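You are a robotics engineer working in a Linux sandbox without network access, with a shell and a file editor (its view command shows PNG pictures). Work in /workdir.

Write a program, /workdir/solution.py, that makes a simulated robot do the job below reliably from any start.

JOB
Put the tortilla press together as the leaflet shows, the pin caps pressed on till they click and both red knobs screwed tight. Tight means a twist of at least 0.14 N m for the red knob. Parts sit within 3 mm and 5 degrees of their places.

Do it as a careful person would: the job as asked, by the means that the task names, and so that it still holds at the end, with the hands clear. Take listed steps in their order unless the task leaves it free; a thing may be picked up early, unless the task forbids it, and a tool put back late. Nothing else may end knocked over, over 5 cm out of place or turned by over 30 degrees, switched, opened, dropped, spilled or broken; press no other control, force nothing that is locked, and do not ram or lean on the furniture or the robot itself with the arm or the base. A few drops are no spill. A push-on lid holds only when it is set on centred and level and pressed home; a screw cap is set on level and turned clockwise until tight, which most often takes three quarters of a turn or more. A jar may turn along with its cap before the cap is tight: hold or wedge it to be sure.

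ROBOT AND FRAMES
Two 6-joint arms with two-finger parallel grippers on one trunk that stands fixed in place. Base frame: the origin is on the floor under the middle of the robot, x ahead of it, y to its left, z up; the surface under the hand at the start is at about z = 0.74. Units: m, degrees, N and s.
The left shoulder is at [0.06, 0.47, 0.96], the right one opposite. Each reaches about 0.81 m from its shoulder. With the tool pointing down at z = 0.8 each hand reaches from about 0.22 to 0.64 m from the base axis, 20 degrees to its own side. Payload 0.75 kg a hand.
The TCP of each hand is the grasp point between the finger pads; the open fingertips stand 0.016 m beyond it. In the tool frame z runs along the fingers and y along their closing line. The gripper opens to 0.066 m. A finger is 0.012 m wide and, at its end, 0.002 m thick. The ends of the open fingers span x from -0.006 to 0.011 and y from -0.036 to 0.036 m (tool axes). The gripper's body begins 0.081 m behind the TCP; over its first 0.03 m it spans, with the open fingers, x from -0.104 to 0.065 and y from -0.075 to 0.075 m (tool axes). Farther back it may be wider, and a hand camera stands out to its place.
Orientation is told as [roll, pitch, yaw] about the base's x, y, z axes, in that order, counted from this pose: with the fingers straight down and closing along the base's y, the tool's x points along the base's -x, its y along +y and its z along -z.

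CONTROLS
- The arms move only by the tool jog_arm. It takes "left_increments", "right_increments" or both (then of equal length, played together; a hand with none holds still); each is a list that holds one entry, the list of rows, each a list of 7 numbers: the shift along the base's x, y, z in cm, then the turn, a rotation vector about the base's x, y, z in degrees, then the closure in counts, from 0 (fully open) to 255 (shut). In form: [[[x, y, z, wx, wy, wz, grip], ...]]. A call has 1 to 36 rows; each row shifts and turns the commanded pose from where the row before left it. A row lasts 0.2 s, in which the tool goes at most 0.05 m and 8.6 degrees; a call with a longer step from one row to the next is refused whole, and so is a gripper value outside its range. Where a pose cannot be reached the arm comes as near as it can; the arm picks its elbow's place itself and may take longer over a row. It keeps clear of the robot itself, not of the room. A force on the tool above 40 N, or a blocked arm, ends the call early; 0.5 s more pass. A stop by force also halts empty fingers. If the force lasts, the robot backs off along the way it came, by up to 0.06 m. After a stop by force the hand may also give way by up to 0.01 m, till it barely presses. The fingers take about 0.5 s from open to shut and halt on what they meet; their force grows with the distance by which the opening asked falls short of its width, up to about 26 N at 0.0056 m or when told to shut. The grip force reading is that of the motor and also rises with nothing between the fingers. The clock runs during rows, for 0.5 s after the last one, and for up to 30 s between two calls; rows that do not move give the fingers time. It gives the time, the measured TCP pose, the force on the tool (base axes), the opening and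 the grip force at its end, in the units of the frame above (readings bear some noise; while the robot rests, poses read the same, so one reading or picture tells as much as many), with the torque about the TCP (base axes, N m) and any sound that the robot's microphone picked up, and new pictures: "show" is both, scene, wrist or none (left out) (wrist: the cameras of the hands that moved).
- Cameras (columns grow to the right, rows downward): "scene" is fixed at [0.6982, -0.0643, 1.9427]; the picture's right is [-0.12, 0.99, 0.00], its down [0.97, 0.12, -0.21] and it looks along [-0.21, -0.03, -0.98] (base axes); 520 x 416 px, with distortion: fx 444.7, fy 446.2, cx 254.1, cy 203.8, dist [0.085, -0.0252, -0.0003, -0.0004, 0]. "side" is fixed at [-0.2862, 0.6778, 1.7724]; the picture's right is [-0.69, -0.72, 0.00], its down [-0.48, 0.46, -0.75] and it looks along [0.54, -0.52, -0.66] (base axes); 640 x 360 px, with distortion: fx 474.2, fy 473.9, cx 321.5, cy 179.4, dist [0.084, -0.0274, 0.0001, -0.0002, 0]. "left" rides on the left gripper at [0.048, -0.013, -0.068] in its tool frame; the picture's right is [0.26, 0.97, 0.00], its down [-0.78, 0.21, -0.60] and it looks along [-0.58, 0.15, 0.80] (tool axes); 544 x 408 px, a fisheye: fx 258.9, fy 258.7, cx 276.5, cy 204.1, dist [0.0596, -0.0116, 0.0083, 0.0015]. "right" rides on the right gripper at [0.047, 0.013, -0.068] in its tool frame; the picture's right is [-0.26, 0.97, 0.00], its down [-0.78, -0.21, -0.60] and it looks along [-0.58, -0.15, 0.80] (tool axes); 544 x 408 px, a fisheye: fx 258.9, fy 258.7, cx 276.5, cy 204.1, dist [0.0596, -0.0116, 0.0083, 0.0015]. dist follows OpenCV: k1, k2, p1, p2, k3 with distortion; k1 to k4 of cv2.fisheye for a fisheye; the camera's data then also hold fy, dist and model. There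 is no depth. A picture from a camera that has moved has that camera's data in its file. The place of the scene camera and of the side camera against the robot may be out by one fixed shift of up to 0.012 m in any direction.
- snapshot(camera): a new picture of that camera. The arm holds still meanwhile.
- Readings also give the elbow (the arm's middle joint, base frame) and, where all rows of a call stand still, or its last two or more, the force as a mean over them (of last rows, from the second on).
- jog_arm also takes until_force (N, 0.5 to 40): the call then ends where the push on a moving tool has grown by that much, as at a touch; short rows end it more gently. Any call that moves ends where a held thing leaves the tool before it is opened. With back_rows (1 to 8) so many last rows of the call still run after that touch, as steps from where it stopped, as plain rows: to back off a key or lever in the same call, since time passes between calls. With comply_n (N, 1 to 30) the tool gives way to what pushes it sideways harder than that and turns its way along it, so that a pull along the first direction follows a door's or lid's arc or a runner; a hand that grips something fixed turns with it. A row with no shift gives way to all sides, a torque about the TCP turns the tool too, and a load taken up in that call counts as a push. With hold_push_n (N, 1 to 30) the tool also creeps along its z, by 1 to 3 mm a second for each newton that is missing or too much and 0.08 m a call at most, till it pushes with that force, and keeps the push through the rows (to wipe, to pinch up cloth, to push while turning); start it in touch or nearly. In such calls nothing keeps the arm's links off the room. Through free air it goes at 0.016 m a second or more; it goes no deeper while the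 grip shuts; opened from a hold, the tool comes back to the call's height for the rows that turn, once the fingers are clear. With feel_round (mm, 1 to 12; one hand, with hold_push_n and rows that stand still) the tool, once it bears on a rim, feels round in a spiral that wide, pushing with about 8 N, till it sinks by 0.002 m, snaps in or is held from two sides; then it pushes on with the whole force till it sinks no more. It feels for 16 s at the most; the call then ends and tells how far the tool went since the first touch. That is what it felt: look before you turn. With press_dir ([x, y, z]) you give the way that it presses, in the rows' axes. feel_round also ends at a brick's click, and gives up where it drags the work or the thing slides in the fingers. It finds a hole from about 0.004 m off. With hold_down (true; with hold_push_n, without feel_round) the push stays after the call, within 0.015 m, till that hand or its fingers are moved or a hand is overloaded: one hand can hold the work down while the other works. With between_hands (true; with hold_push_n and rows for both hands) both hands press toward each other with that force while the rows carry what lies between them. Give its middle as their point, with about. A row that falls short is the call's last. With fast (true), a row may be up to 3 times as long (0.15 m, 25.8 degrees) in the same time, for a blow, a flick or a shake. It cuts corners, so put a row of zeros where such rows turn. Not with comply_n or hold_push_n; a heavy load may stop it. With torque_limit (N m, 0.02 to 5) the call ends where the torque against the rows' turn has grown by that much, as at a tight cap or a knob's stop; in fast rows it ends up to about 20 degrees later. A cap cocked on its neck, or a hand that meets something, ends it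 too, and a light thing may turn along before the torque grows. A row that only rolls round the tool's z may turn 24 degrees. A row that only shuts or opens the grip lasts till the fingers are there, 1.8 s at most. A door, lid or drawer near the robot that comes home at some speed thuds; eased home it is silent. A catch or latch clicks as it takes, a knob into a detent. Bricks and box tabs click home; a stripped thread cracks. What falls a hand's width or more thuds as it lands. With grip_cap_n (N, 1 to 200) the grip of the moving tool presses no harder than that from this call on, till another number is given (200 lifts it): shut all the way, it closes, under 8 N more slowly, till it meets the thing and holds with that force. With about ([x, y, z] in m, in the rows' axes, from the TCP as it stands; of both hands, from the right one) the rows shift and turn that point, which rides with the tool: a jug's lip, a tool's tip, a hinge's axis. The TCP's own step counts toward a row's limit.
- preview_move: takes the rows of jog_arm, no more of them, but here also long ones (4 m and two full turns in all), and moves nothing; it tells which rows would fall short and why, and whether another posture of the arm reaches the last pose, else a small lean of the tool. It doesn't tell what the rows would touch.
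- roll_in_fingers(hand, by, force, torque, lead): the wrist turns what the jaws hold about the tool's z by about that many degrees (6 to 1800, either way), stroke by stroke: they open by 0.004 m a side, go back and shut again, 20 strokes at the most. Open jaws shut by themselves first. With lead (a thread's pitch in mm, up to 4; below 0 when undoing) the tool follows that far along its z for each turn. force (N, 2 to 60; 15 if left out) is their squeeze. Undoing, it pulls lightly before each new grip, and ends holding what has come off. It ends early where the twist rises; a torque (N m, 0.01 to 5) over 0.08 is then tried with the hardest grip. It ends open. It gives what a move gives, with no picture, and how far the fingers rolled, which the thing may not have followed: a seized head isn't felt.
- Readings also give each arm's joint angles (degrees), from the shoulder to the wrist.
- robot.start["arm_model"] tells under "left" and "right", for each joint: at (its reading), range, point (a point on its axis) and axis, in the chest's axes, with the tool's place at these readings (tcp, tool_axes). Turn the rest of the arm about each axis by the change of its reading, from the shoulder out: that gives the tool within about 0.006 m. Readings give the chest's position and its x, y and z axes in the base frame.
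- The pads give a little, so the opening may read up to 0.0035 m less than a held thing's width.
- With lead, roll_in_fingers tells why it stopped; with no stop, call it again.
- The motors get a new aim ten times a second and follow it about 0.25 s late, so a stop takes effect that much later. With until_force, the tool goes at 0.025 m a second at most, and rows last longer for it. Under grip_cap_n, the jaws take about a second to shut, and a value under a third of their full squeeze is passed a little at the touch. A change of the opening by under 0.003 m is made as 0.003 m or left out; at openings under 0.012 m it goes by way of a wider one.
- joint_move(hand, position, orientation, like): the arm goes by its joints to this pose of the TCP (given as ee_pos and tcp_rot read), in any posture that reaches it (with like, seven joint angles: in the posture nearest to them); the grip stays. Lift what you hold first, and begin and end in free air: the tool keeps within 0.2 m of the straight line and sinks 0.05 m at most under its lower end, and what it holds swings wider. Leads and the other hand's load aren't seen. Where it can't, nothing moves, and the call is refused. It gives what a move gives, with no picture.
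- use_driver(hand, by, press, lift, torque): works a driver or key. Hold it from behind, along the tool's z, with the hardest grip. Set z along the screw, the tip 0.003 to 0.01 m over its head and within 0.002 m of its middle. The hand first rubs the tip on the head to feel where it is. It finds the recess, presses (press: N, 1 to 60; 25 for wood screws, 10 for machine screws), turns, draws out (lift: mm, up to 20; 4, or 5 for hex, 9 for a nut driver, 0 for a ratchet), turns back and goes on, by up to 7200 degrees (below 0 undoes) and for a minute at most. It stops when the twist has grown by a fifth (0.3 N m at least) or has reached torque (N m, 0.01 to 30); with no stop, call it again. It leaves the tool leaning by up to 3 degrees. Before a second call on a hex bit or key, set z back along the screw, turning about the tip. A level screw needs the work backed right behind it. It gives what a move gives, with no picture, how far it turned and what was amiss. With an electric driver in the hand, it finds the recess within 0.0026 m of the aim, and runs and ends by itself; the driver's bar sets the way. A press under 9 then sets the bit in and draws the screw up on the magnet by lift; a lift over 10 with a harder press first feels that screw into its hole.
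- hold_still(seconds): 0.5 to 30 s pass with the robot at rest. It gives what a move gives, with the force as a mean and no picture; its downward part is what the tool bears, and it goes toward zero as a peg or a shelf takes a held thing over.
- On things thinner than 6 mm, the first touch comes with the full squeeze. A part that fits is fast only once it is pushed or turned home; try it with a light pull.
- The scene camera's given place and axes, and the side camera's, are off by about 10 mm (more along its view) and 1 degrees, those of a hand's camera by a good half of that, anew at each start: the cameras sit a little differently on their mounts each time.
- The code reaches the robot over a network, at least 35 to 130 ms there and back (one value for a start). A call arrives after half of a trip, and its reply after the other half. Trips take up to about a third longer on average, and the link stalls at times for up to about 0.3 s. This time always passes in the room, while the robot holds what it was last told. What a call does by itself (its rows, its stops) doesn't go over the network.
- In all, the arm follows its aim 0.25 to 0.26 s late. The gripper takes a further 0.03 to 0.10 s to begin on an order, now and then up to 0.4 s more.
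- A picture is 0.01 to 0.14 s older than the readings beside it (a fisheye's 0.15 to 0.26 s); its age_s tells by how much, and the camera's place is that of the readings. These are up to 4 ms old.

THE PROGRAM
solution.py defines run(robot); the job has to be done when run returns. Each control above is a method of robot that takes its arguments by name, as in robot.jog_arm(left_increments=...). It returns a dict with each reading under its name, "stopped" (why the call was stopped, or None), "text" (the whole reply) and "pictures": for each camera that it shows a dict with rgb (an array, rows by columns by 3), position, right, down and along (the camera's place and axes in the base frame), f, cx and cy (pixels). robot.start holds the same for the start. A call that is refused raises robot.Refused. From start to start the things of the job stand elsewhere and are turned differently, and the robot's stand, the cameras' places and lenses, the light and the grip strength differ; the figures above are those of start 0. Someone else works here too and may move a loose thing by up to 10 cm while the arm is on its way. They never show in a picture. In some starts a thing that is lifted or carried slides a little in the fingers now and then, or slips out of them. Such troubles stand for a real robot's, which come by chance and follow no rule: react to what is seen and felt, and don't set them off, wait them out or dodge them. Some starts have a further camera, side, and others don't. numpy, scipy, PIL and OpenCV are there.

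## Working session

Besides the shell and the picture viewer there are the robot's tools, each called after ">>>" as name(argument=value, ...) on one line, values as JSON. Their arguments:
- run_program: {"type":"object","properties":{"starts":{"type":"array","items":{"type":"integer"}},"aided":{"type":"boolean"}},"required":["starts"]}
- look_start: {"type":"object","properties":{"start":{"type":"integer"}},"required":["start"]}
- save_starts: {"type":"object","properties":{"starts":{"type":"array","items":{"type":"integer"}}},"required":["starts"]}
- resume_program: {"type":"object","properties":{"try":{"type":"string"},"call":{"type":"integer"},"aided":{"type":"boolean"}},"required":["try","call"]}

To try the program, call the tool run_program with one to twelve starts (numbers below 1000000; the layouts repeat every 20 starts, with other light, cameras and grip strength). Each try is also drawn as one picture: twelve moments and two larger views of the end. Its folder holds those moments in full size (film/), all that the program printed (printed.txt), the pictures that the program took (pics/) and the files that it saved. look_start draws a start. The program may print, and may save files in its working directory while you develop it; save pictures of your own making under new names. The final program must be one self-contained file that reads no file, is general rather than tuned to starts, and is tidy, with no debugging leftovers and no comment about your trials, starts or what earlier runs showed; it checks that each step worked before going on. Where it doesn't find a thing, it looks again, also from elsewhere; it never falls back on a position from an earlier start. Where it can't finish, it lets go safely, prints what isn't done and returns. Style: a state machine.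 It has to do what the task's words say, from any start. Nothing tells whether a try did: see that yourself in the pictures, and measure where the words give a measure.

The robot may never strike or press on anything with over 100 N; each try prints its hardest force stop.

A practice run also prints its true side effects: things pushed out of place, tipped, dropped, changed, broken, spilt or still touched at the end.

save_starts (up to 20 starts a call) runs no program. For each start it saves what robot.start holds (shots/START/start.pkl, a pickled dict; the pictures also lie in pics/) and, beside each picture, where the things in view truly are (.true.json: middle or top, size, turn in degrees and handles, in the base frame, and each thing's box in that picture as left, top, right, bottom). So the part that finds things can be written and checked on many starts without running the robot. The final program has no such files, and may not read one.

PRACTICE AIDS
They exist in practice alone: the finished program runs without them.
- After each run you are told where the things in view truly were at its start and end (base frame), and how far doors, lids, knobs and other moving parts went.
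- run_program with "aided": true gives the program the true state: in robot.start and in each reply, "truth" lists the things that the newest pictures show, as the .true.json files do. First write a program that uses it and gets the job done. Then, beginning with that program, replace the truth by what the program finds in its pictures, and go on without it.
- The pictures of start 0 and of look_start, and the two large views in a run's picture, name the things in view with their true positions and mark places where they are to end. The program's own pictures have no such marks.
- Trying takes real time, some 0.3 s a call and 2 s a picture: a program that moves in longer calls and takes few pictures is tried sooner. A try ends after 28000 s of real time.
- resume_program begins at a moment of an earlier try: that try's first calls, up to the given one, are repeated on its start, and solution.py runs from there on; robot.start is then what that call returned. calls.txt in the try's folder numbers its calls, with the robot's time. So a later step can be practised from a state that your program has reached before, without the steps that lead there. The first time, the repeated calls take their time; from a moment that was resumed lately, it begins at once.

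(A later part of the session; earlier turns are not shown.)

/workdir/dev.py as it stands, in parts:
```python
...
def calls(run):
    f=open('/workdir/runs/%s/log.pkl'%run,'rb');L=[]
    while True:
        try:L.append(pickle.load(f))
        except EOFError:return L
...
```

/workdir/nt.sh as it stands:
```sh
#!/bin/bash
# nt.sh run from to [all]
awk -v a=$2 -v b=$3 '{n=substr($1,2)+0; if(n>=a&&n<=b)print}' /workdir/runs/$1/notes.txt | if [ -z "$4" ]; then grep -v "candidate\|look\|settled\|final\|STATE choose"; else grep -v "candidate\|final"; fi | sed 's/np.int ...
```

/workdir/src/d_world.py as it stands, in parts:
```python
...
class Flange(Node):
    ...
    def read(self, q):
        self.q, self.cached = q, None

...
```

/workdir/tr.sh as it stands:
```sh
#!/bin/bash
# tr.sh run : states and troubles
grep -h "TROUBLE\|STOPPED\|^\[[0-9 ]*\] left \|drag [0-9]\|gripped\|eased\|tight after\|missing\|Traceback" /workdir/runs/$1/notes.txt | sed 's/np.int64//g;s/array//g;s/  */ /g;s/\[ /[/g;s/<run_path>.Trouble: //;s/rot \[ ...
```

View /workdir/runs/023_start0/film.png

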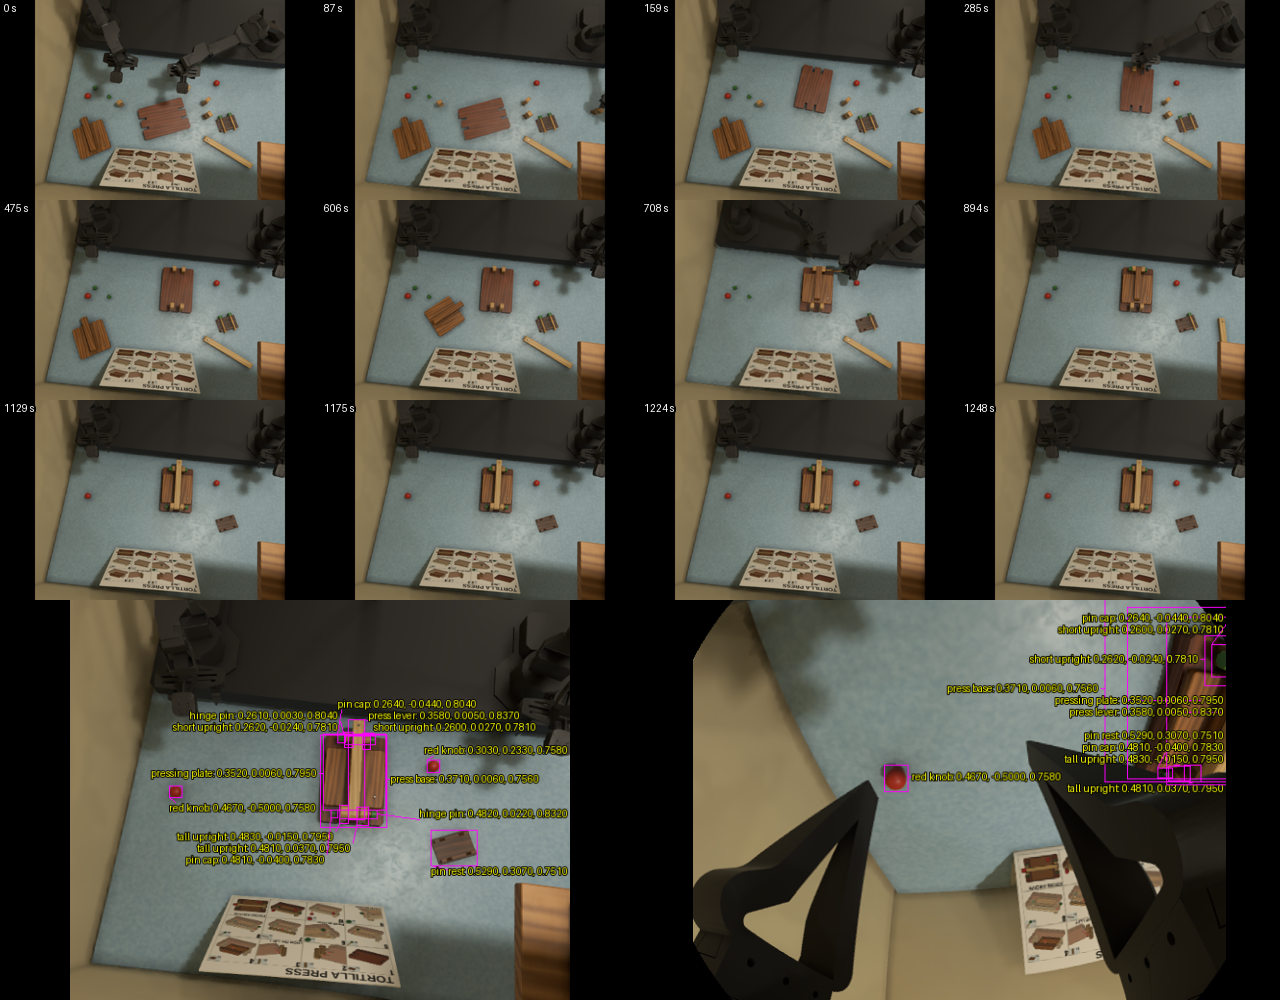

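```bash
cd /workdir && cat jl.py; for s in 1 4 9 5; do n=$(grep "gripped plate" runs/023_start$s/notes.txt | head -1 | sed 's/\[\([0-9]*\).*/\1/'); python3 jl.py 023_start$s right $n $((n+2)) | cut -c1-200; done; python3 - <<'EOF'
exec(open('/workdir/dev.py').read())
for r,a,b in(('023_start0',313,321),):
  for n,k,e,x,i in calls(r)[a:b]:print(i,e['right_joint angles'],e['right_ee_pos'],e['right_force'],e['right_wrist_torque'],e['right_elbow'])
EOF
```

```text
"""jl.py run side from to : joint-level log"""
exec(open('/workdir/dev.py').read())
np.set_printoptions(precision=2,suppress=True,formatter={'float':lambda v:'%5.2f'%v})
run,side,a,b=sys.argv[1],sys.argv[2],int(sys.argv[3]),int(sys.argv[4])
W=World(pickle.load(open('/workdir/shots/1/start.pkl','rb')));L=calls(run)
if 'arm_model' in L[0][2]:W.chains={s:Chain(L[0][2]['arm_model'][s],np.array(L[0][2]['chest position'])) for s in SIDES}
pq=None;ch=W.chains[side]
for n,k,e,x,i in L:
    if 'left_ee_pos' not in e or not x:continue
    q=W.read_state(e)[side][0];aim,meant=x[side]
    if a<=i<=b and side+'_increments' in k:
        print(i,'%2d'%len(k[side+'_increments'][0]),'dAim',np.degrees(aim-pa),'dq',np.degrees(q-pq),'q-aim',np.degrees(q-aim),'miss',(ch.pose(q)-ch.pose(meant))[:3,3]*1000,'F',e[side+'_force'])
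    pq,pa=q,aim
347  3 dAim [ 0.00  0.00  0.00  0.00  0.00  0.00] dq [ 0.04 -0.13  0.29 -0.15 -0.28  0.02] q-aim [-0.23  0.70  0.33 -0.05  0.16 -0.32] miss [-0.00 -0.16 -0.24] F [-4.6, -0.4, 4.1]
348  4 dAim [-0.05 -4.24 -1.11 -0.27  3.38  0.66] dq [ 0.06 -0.07 -0.80 -0.39  3.39  0.60] q-aim [-0.12  4.86  0.64 -0.17  0.17 -0.37] miss [-8.03 -0.23 -25.16] F [16.8, -0.2, -10.7]
349 36 dAim [60.81 -19.98 22.09 -19.38 -5.89 -214.93] dq [-0.03  0.01 -1.88 -0.11  5.71  1.22] q-aim [-60.96 24.85 -23.33 19.11 11.77 215.78] miss [271.25 -431.57 -96.51] F [1.9, 0.3, -4.0]
289  3 dAim [ 0.00  0.00  0.00  0.00  0.00  0.00] dq [-0.01  0.04 -0.05  0.00 -0.01 -0.00] q-aim [-0.11  0.47  0.89 -0.19  0.19  0.18] miss [ 0.16 -0.09 -0.15] F [-7.0, 0.2, 2.3]
290  4 dAim [-0.25 -4.34 -0.74 -0.75  3.73  1.57] dq [ 0.00 -1.68 -0.56 -0.63  3.20  1.11] q-aim [ 0.14  3.12  1.07 -0.07 -0.34 -0.27] miss [-2.88  0.47 -12.09] F [5.7, -0.3, -9.0]
291 36 dAim [66.76 -11.46  6.43 -35.68 11.65 115.29] dq [66.45 -16.02 -2.28 -33.75 22.39 111.79] q-aim [-0.18 -1.43 -7.65  1.87 10.39 -3.77] miss [-1.38  0.52 66.47] F [3.7, 9.4, -4.3]
367  3 dAim [ 0.00  0.00  0.00  0.00  0.00  0.00] dq [ 0.19 -0.10  0.08 -0.05 -0.02  0.30] q-aim [ 0.04  1.61  1.42 -0.32 -0.44  0.09] miss [-0.04  1.80  0.62] F [2.8, 0.1, 0.2]
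368  4 dAim [-0.00 -2.53 -1.59 -0.16  3.63  0.29] dq [-0.02 -0.51 -1.09  0.13  3.71 -0.04] q-aim [ 0.02  3.63  1.92 -0.03 -0.36 -0.25] miss [-5.88  0.23 -19.31] F [4.6, 0.0, -9.4]
369 36 dAim [57.07 -9.20  2.07 -0.52  7.04 -108.57] dq [ 0.00 -0.44 -10.84 -0.04 15.58  0.25] q-aim [-57.05 12.39 -10.99  0.44  8.18 108.58] miss [267.65 -462.64 -41.92] F [6.0, 0.0, -3.0]
233  3 dAim [ 0.00  0.00  0.00  0.00  0.00  0.00] dq [-0.02  0.01  0.11  0.10 -0.28 -0.00] q-aim [-0.20  0.48 -0.30 -0.30  0.55  0.29] miss [ 0.28  0.02 -0.51] F [-4.0, -0.3, 2.4]
234  4 dAim [ 0.00 -4.77 -1.52 -0.79  4.03  1.73] dq [ 0.04 -2.20 -0.63 -0.78  3.69  1.32] q-aim [-0.16  3.04  0.58 -0.29  0.20 -0.12] miss [-2.46 -0.77 -8.50] F [0.2, 0.0, -8.4]
235 35 dAim [49.63  1.91 -18.57 -19.68 15.41 136.79] dq [49.70 -0.76 -18.31 -19.29 15.07 137.08] q-aim [-0.09  0.37  0.84  0.10 -0.14  0.17] miss [-2.67  0.22  4.11] F [0.7, 0.4, -2.5]
313 [-0.9, 57.3, 0.0, 53.3, 13.7, 50.4, 142.0] [0.6925, -0.4437, 0.7816] [8.0, -0.4, -2.4] [0.05, 0.04, 0.02] [0.345, -0.4752, 1.0721]
314 [-0.9, 57.3, 0.0, 53.4, 13.9, 50.3, 142.0] [0.6924, -0.4429, 0.7818] [8.7, 0.1, -1.0] [-0.26, 0.0, -0.04] [0.3448, -0.4741, 1.072]
315 [-0.9, 56.9, 0.0, 52.8, 13.2, 54.0, 142.7] [0.6841, -0.4427, 0.7853] [7.7, -0.6, -10.6] [-0.05, -0.18, -0.02] [0.344, -0.4741, 1.0741]
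316 [-0.9, 56.6, 0.0, 45.4, 11.9, 66.1, 145.8] [0.6791, -0.4422, 0.8217] [-3.6, 0.2, -3.2] [-0.04, -0.12, 0.0] [0.3429, -0.474, 1.0759]
317 [-2.0, 55.6, 0.0, 54.6, 15.9, 60.2, 133.1] [0.6594, -0.4432, 0.786] [-9.7, 1.0, 1.1] [-0.25, -0.37, -0.11] [0.3409, -0.4799, 1.08]
318 [-0.5, 55.4, 0.0, 53.2, 10.9, 66.3, 106.7] [0.6438, -0.4409, 0.7893] [1.2, 0.3, -3.4] [-0.07, 0.05, 0.03] [0.3411, -0.473, 1.081]
319 [-0.4, 55.2, 0.0, 51.7, 9.3, 70.7, 85.0] [0.6367, -0.4434, 0.7977] [1.2, -0.3, -3.2] [-0.06, -0.02, 0.06] [0.34, -0.472, 1.0819]
320 [15.8, 42.7, 0.0, 75.5, 22.7, 53.9, 99.6] [0.5677, -0.2618, 0.8119] [9.1, 2.5, -7.3] [-0.11, 0.1, 0.04] [0.2979, -0.403, 1.14]
```

```bash
cd /workdir && W=150 ./nt.sh 023_start0 630 681 all | grep -v "settled\|STATE\|carry" | cut -c1-150
```

```text
[630 1036] look left base:1.00/31/1.0 plate:0.92/42/1.1 lever:1.00/57/1.3 tall:0.76/70/2.4 pin:0.97/61/0.5 !tall:0.30/21/0.8
[630 1036] look right lever:0.99/141/1.5 rest:0.68/39/0.5 tall:0.82/30/0.5 tall:0.94/35/1.3 knob:1.00/21/0.9
[630 1036] feed 0.5 at [0.6 -0.3 -0.4] rot [-0.2 -0.2 0.1] lead [0.4 -0.3 -0.7] [368.083 1.262]
[634 1042] look left base:1.00/21/0.7 plate:0.91/30/1.7 lever:0.96/129/3.5 tall:0.87/70/2.1 tall:0.88/26/0.8 pin:0.92/50/1.4 knob:0.67/12/0.8
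[634 1042] left pin at [-0.7 -1.7 -0.2] rot [-0. -0. 0.1] lead [-0.9 -1.7 -0.2]
[637 1051] look scene 
[640 1061] look right knob:0.89/50/2.3 cap:0.78/42/2.2
[642 1064] look right knob:0.86/67/1.2 cap:0.81/52/2.0
[646 1068] gripped cap 21.3 force 26.5
[650 1082] shifted tall left 0.54 1.0 -> 0.90 1.7 [0.867 -0.223 -0.244 -0.491 0.009 -0.641]
[650 1082] look left base:0.99/117/1.0 plate:0.87/118/3.8 lever:0.89/151/4.1 rest:0.97/29/0.6 tall:0.78/33/1.8 short:0.93/14/1.2 pin:0.82/45/2.4 pin:0
[652 1084] look left base:0.98/117/1.4 plate:0.90/110/3.3 lever:0.90/157/3.2 rest:1.00/22/1.1 tall:0.76/40/2.0 tall:0.76/13/2.3 short:0.84/11/1.3 pin:
[654 1087] gripped pin 20.7 force 26.2
[656 1088] look left base:0.98/64/1.3 plate:0.88/95/3.7 lever:0.92/146/3.1 tall:0.84/40/4.0 pin:0.82/58/1.0
[656 1088] feed 0.5 at [-0. -0.7 0. ] rot [0.4 0.3 -0.2] lead [0.3 -0.7 0.7] [368.566 0.864]
[657 1090] look left base:1.00/47/2.4 plate:0.88/94/3.0 lever:0.92/146/1.4 tall:0.82/38/2.0 pin:0.66/53/2.7
[657 1090] look right base:0.96/109/2.8 plate:0.89/92/2.7 lever:0.96/147/2.9 tall:0.95/28/1.4 tall:0.82/45/2.2 short:0.86/14/1.1 cap:0.95/18/1.2 cap:0
[657 1090] align cap 0 20.9 [-0.89 -2.368 -19.124 -1.568 -0.575 -0.97 ] []
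[659 1092] look left base:1.00/61/2.2 plate:0.93/94/2.7 lever:0.92/146/1.4 tall:0.92/39/3.7 pin:0.86/57/1.3
[659 1092] look right base:0.96/105/2.1 plate:0.79/93/1.8 lever:1.00/132/2.6 tall:0.97/66/2.9 short:0.79/11/1.2 cap:0.97/19/1.0 cap:0.83/58/0.6
[659 1092] align cap 1 0.8 [0.507 0.019 -0.348 -0.105 0.061 -0.242] []
[660 1093] look left base:1.00/61/1.9 plate:0.90/93/2.6 lever:0.91/146/1.3 tall:0.93/39/3.4 pin:0.84/60/1.0
[660 1093] look right base:0.97/107/1.7 plate:0.74/93/1.5 lever:0.99/144/1.7 tall:0.97/66/1.8 cap:0.97/19/0.9 cap:0.84/59/0.4
[660 1093] align cap 0 9.4 [0.517 4.22 -8.117 -0.138 0.032 -0.243] []
[664 1097] look left base:0.93/61/1.9 plate:0.91/95/2.5 lever:0.92/146/1.2 tall:0.78/37/1.5 pin:0.82/55/0.8
[664 1097] look right base:0.97/105/1.4 plate:0.90/72/2.9 lever:1.00/125/2.3 tall:0.91/11/1.5 tall:0.97/67/1.5 cap:1.00/15/0.7 cap:0.85/58/0.3
[664 1097] align cap 1 0.8 [0.143 0.427 0.529 -0.064 -0.014 0.109] []
[666 1099] look left base:0.92/64/1.8 plate:0.92/93/2.1 lever:0.93/146/0.9 tall:0.82/39/1.6 pin:0.79/48/0.8
[666 1099] look right base:0.98/89/1.4 plate:0.78/97/2.0 lever:0.98/131/1.9 tall:0.95/14/1.4 tall:0.98/61/1.8 cap:0.90/17/0.7 cap:0.85/58/0.2
[666 1099] feed 0.5 at [0.2 17.4 -1.3] rot [-0.1 -0.2 -0.2] lead [0.2 17.4 -1.3] [368.633 1.571]
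[668 1101] look left base:0.92/64/1.8 plate:0.94/94/2.0 lever:0.94/146/0.8 tall:0.85/37/1.5 pin:0.79/47/0.6
[668 1101] look right base:0.96/84/1.3 plate:0.95/89/2.8 lever:0.96/136/1.6 tall:1.00/18/2.1 tall:0.99/54/1.5 cap:0.78/17/0.8 cap:0.90/58/0.4
[668 1101] feed 0.5 at [0.1 12.3 -1.2] rot [0.1 -0. 0.1] lead [0.1 12.3 -1.2] [368.672 1.589]
[670 1103] look left base:0.94/82/2.1 plate:0.96/94/2.5 lever:0.93/146/2.2 tall:0.92/41/3.2 pin:0.84/58/0.4
[670 1103] look right base:0.95/88/1.9 plate:0.97/91/2.9 lever:0.98/122/1.1 tall:0.97/31/2.3 tall:0.94/52/2.7 cap:0.85/16/0.9 cap:0.88/58/0.4
[670 1103] feed 0.5 at [-1.6 11.8 -1.2] rot [0.3 -0.1 -0.3] lead [-1.6 11.8 -1.2] [369.175 1.866]
[672 1105] look left base:0.93/82/2.7 plate:0.86/83/3.7 lever:0.89/144/3.3 tall:0.88/41/1.6 pin:0.83/58/0.3
[672 1105] look right base:0.91/87/2.3 plate:0.97/90/3.1 lever:0.99/121/1.6 tall:0.93/30/2.3 tall:0.90/49/3.4 cap:0.85/16/0.8 cap:0.91/57/0.4
[672 1105] feed 1.0 at [-1.8 11.6 -1.2] rot [0.3 -0.2 -0.4] lead [-1.9 11.6 -1.3] [370.048 2.101]
[672 1105] TROUBLE <run_path>.Trouble: the lever's cap doesn't go over its pin ['run', 'fit', 'fit_cap']
[676 1111] look left base:0.90/118/1.9 plate:0.94/112/3.3 lever:0.85/151/2.6 rest:0.97/29/1.7 tall:0.82/36/1.4 tall:0.96/23/1.1 short:0.93/15/1.2 pin:
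[676 1111] left pin at [-0.5 -8.7 0.1] rot [-0. -0. -0.1] lead [-0.3 -8.7 0. ]
[680 1117] look right base:0.95/97/1.9 plate:0.96/102/2.5 lever:0.91/152/1.9 tall:0.96/25/1.5 tall:0.91/34/2.1 short:0.90/14/1.1 !pin:0.50/14/1.9 knob
[681 1118] look right base:0.96/100/1.1 plate:0.97/102/2.1 lever:0.92/154/1.6 tall:0.96/24/1.1 tall:0.96/34/1.6 short:0.85/14/0.9 pin:0.79/14/2.3 knob
[681 1118] TROUBLE <run_path>.Trouble: the cap isn't where it was ['run', 'recover', 'free_hand', 'leave', 'sight']
```

```bash
cd /workdir && ./tr.sh 023_start1 | tail -n +14 | head -40; W=150 ./nt.sh 023_start1 430 560 | grep "feed\|align\|press\|eased\|TROUB" | cut -c1-170 | head -70
```

```text
[250 384] gripped tall 19.6 
[268 418] gripped tall 28.7 
[306 459] left tall at [0.5 0.3 0.2] 
[320 488] gripped short 28.7 
[330 499] left short at [0.1 -0.2 0.3] 
[347 529] gripped plate 29.8 
[349 532] TROUBLE stopped in row 5 (right hand): the on the tool passed its limit at 40 N (the readings are from after the stop) ['run', 'ta
[372 577] gripped plate 29.8 
[406 627] left plate at [-0.4 -1.3 0.5] 
[407 628] left plate at [-0.5 -1.2 0.8] 
[416 650] gripped pin 20.6 
[459 708] left pin at [1.4 -0.7 0.1] 
[470 730] gripped cap 21.3 
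[478 748] gripped pin 20.6 
[498 767] TROUBLE the plate's cap doesn't go over its pin ['run', 'fit', 'fit_cap']
[502 773] left pin at [1. -4.1 0.1] 
[506 778] left cap at [0.2 3.1 -0.1] 
[516 801] gripped cap 21.3 
[524 813] gripped pin 20.6 
[542 835] eased at [-0.1 -0.6 -0.9]  at [0.7 -6.5 1.2]  [375.2 -1.473]
[543 837] TROUBLE the plate's cap won't click on ['run', 'fit', 'fit_cap']
[547 842] left pin at [0.8 -6.8 0.1] 
[568 882] gripped cap 21.3 
[576 899] gripped pin 20.6 
[594 916] TROUBLE the plate's cap doesn't go over its pin ['run', 'fit', 'fit_cap']
[598 922] left pin at [0.2 -6.1 -0.1] 
[602 927] left cap at [0. -1.8 -0.1] 
[607 943] TROUBLE the cap isn't where it was ['run', 'regrip', 'grab', 'reach_for', 'sight']
[611 954] TROUBLE the cap isn't where it was ['run', 'regrip', 'grab', 'reach_for', 'sight']
[613 958] missing ['cap']
[647 1024] missing ['cap']
[663 1056] missing ['cap']
[690 1105] gripped cap 21.4 
[701 1126] TROUBLE the cap isn't where it was ['run', 'take', 'put_down', 'sight']
[703 1130] missing ['cap']
[727 1169] gripped cap 21.3 
[735 1186] gripped pin 20.7 
[759 1209] TROUBLE the plate's cap doesn't go over its pin ['run', 'fit', 'fit_cap']
[763 1214] left pin at [0.3 -2.9 0.1] 
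[768 1221] TROUBLE the cap isn't where it was ['run', 'recover', 'free_hand', 'leave', 'sight']
[431 677] feed 0.5 at [0.9 -76.5 -0.5] rot [0.2 -0.2 -0. ] lead [1. -76.5 -0.2] [372.543 -3.754]
[433 680] feed 0.5 at [1.4 -70.6 -0.3] rot [0.2 -0.2 -0.1] lead [1.5 -70.6 0.1] [372.586 -4.041]
[435 682] feed 0.5 at [1.3 -64.6 -0.4] rot [0.2 -0.2 0.1] lead [1.2 -64.6 -0. ] [372.537 -3.987]
[437 684] feed 0.5 at [0.8 -59.2 -0.6] rot [0.2 -0.3 0.2] lead [0.4 -59.2 -0.3] [372.601 -3.864]
[439 686] feed 0.5 at [0.8 -53.4 0. ] rot [0.1 -0.3 0.2] lead [0.5 -53.4 0.2] [372.538 -3.884]
[441 688] feed 0.5 at [0.5 -47.7 0.2] rot [0.1 -0.2 0. ] lead [0.5 -47.7 0.3] [372.433 -3.961]
[443 690] feed 0.5 at [0.9 -41.3 0. ] rot [0.1 -0.2 0.2] lead [0.6 -41.3 0.2] [372.503 -4.18 ]
[445 692] feed 0.5 at [0.8 -34.8 -0.4] rot [0.1 -0.2 0.2] lead [0.6 -34.8 -0.1] [372.396 -4.273]
[447 694] feed 0.5 at [1. -28.1 -0. ] rot [0.2 -0.2 0.3] lead [0.5 -28.1 0.3] [372.417 -4.222]
[449 696] feed 0.5 at [1. -21.5 0. ] rot [0.2 -0.2 0.2] lead [0.7 -21.5 0.4] [372.527 -4.329]
[451 698] feed 0.5 at [1.2 -14.6 0.1] rot [0.2 -0.3 0.1] lead [0.9 -14.6 0.4] [372.73 -4.425]
[453 701] feed 0.5 at [1.2 -7.4 0.1] rot [0.1 -0.2 0.2] lead [0.9 -7.4 0.3] [372.703 -4.37 ]
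[455 703] feed 0.5 at [1.1 -0.6 0.2] rot [0. -0.2 0.1] lead [0.8 -0.6 0.2] [373.134 -3.979]
[479 749] align cap 0 17.1 [1.268 -0.705 -14.924 -2.365 -0.285 0.291] []
[481 751] align cap 1 2.8 [-1.048 -2.112 -1.213 -0.177 -0.016 0.105] []
[482 752] align cap 0 9.7 [-1.278 1.671 -9.271 -0.164 -0.014 0.113] []
[488 757] align cap 1 0.7 [0.164 0.28 -0.329 0.29 0.075 -0.141] []
[490 759] feed 0.5 at [-0.4 15.8 1.4] rot [-0.1 -0.1 -0.4] lead [-0.4 15.8 1.5] [373.18 -3.722]
[492 761] feed 0.5 at [-0.3 10.5 -0.1] rot [0.2 0. 0.2] lead [-0.3 10.5 -0.1] [373.211 -3.682]
[494 763] feed 0.5 at [-0.7 8.1 -0. ] rot [0.3 0.3 0.1] lead [-0.7 8.1 -0.1] [373.461 -3.426]
[496 765] feed 0.5 at [-0.5 7.8 -0.1] rot [0.3 -0.5 0.2] lead [-0.5 7.8 -0.2] [373.807 -3.371]
[498 767] feed 1.0 at [-0.8 7.3 -0. ] rot [0.3 0. 0.5] lead [-0.8 7.3 -0.1] [374.01 -3.312]
[498 767] TROUBLE <run_path>.Trouble: the plate's cap doesn't go over its pin ['run', 'fit', 'fit_cap']
[526 814] feed 0.5 at [0.2 -5. 0.4] rot [-1.2 -0.7 1. ] lead [-1.4 -5. -1.6] [373.606 -3.583]
[528 816] feed 1.0 at [0.2 -5.1 0.4] rot [-0.8 -0.4 0.4] lead [-0.5 -5.1 -0.9] [373.846 -3.873]
[529 818] press 3.0 at [-0.1 2.8 -0.3] rot [0.1 0.2 0.3] lead [-0. 2.8 -0.3] at [0.1 -4.5 0.5] rot [0. 0. -0.] lead [0.2 -4.5 0.6] [-0.8, 5.8, -0.9] [
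[530 819] press 6.0 at [-0.7 3. 0.2] rot [0.1 0.2 0.4] lead [-0.7 3. 0.2] at [-0.3 -4.4 0.8] rot [0. 0. 0.2] lead [-0.6 -4.4 0.8] [-0.9, 13.2, -2.0] [
[531 821] press 9.0 at [-1.1 3. 0.4] rot [0.2 0.4 0.4] lead [-1.1 3. 0.4] at [-0.7 -4.6 1.1] rot [0.1 0.1 -0. ] lead [-0.7 -4.6 1.3] [-2.7, 15.2, -2.0
[532 822] press 11.0 at [-1.3 2.9 0.4] rot [0.3 0.7 0.6] lead [-1.2 2.9 0.4] at [-1. -4.2 1.6] rot [0.1 0.2 -0.2] lead [-0.8 -4.2 1.7] [-3.5, 18.5, -2
[533 824] press 13.0 at [-0.9 2.2 0.7] rot [0.1 0.6 0.8] lead [-0.8 2.2 0.6] at [-0.5 -4.4 1.6] rot [-0.2 -0.1 0. ] lead [-0.6 -4.4 1.3] [-2.7, 20.5, 
[534 825] press 15.0 at [-1.2 1.8 0.6] rot [0.2 0.7 0.9] lead [-1. 1.8 0.6] at [-0.8 -4.2 1.6] rot [0. 0. -0.1] lead [-0.6 -4.2 1.6] [-2.7, 22.2, -1.2
[535 826] press 17.0 at [-0.9 0.6 0.7] rot [0.2 0.6 0.8] lead [-0.8 0.6 0.6] at [-1. -3.8 2.3] rot [0.1 0.1 -0.2] lead [-0.6 -3.8 2.4] [-3.2, 24.0, -1
[536 828] press 19.0 at [-1. -1.6 0.7] rot [0.3 0.6 0.6] lead [-0.9 -1.6 0.7] at [-1.5 -2.8 2.9] rot [-0.1 0.4 -0.2] lead [-1.3 -2.8 2.8] [-3.7, 26.3,
[537 829] press 21.0 at [-1.4 -4.3 0.7] rot [0.2 0.6 0.8] lead [-1.2 -4.3 0.7] at [-1.3 -3. 3. ] rot [0. -0. -0.] lead [-1.3 -3. 3.1] [-3.8, 30.1, -3.
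[538 830] press 23.0 at [-0.9 -8.3 0.8] rot [0. 0.5 0.7] lead [-0.8 -8.3 0.8] at [-1.4 -2.8 2.8] rot [0.1 0.3 -0.1] lead [-1.2 -2.8 3. ] [-3.5, 30.0, 
[539 832] press 15.0 at [-0.9 -9. 0.4] rot [0.2 0.4 0.2] lead [-0.9 -9. 0.4] at [-1.8 -2.8 2.2] rot [0.1 0.2 -0.1] lead [-1.6 -2.8 2.4] [-2.4, 15.6, 2
[540 833] press 6.9 at [-0.9 -9.1 0.5] rot [0. 0.2 0.2] lead [-0.9 -9.1 0.5] at [-1.7 -2.8 2. ] rot [0.2 0.1 -0.1] lead [-1.6 -2.8 2.3] [-0.1, 7.1, -3
[541 835] press 0.0 at [-0.7 -9.2 0.1] rot [0.1 0.1 -0.1] lead [-0.8 -9.2 0. ] at [-1.5 -2.8 1.4] rot [0.3 0.2 -0. ] lead [-1.4 -2.8 1.9] [2.1, -3.6, 
[542 835] eased at [-0.1 -0.6 -0.9] rot [-15.6 0.3 0.3] lead [-0. -0.3 1.5] at [0.7 -6.5 1.2] rot [-0.7 0.1 0.8] lead [-0.6 -6.5 -0. ] [375.2 -1.473]
[543 837] press -4.0 at [0.5 -1.1 -0.5] rot [-15.4 -0.2 0.2] lead [0.6 -0.8 1.9] at [1.7 -6.8 0.7] rot [-0.8 0. 1.1] lead [-0.1 -6.8 -0.6] [3.0, -9.5,
[543 837] TROUBLE <run_path>.Trouble: the plate's cap won't click on ['run', 'fit', 'fit_cap']
[551 859] align cap 0 16.6 [1.468 -1.011 -16.383 0.136 0.195 -0.013] []
[554 861] align cap 1 4.9 [0.282 -0.29 -0.14 0.648 5.877 -0.948] []
```

```bash
cd /workdir && ls && wc -l src/*.py
```

```text
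a7.py
a7b.py
a7c.py
a8.py
a9.py
build.py
crop.py
dev.py
dry.py
e1.py
e2.py
e3.py
e4.py
e5.py
e6.py
e7.py
ed.py
ex_base.py
ex_log.py
fk.py
fk2.py
jl.py
kin.py
lay.py
layouts.json
mock0.py
mont.py
nt.sh
ov.py
pics
resume.txt
runs
shots
solution.py
src
src_old5
start0
t1.py
t10.py
t11.py
t12.py
t13.py
t14.py
t15.py
t16.py
t17.py
t18.py
t19.py
t2.py
t20.py
t21.py
t22.py
t23.py
t3.py
t4.py
t5.py
t6.py
t7.py
t8.py
t9.py
tp1.py
tp2.py
tr.sh
v
vis0.py
   171 src/a_geom.py
   204 src/b_shapes.py
   271 src/c_vision.py
   277 src/d_world.py
    89 src/dev_log.py
   215 src/e_search.py
   322 src/f_motion.py
   318 src/g_plan.py
   194 src/h_skills.py
   280 src/i_mount.py
   292 src/j_job.py
  2633 total
```

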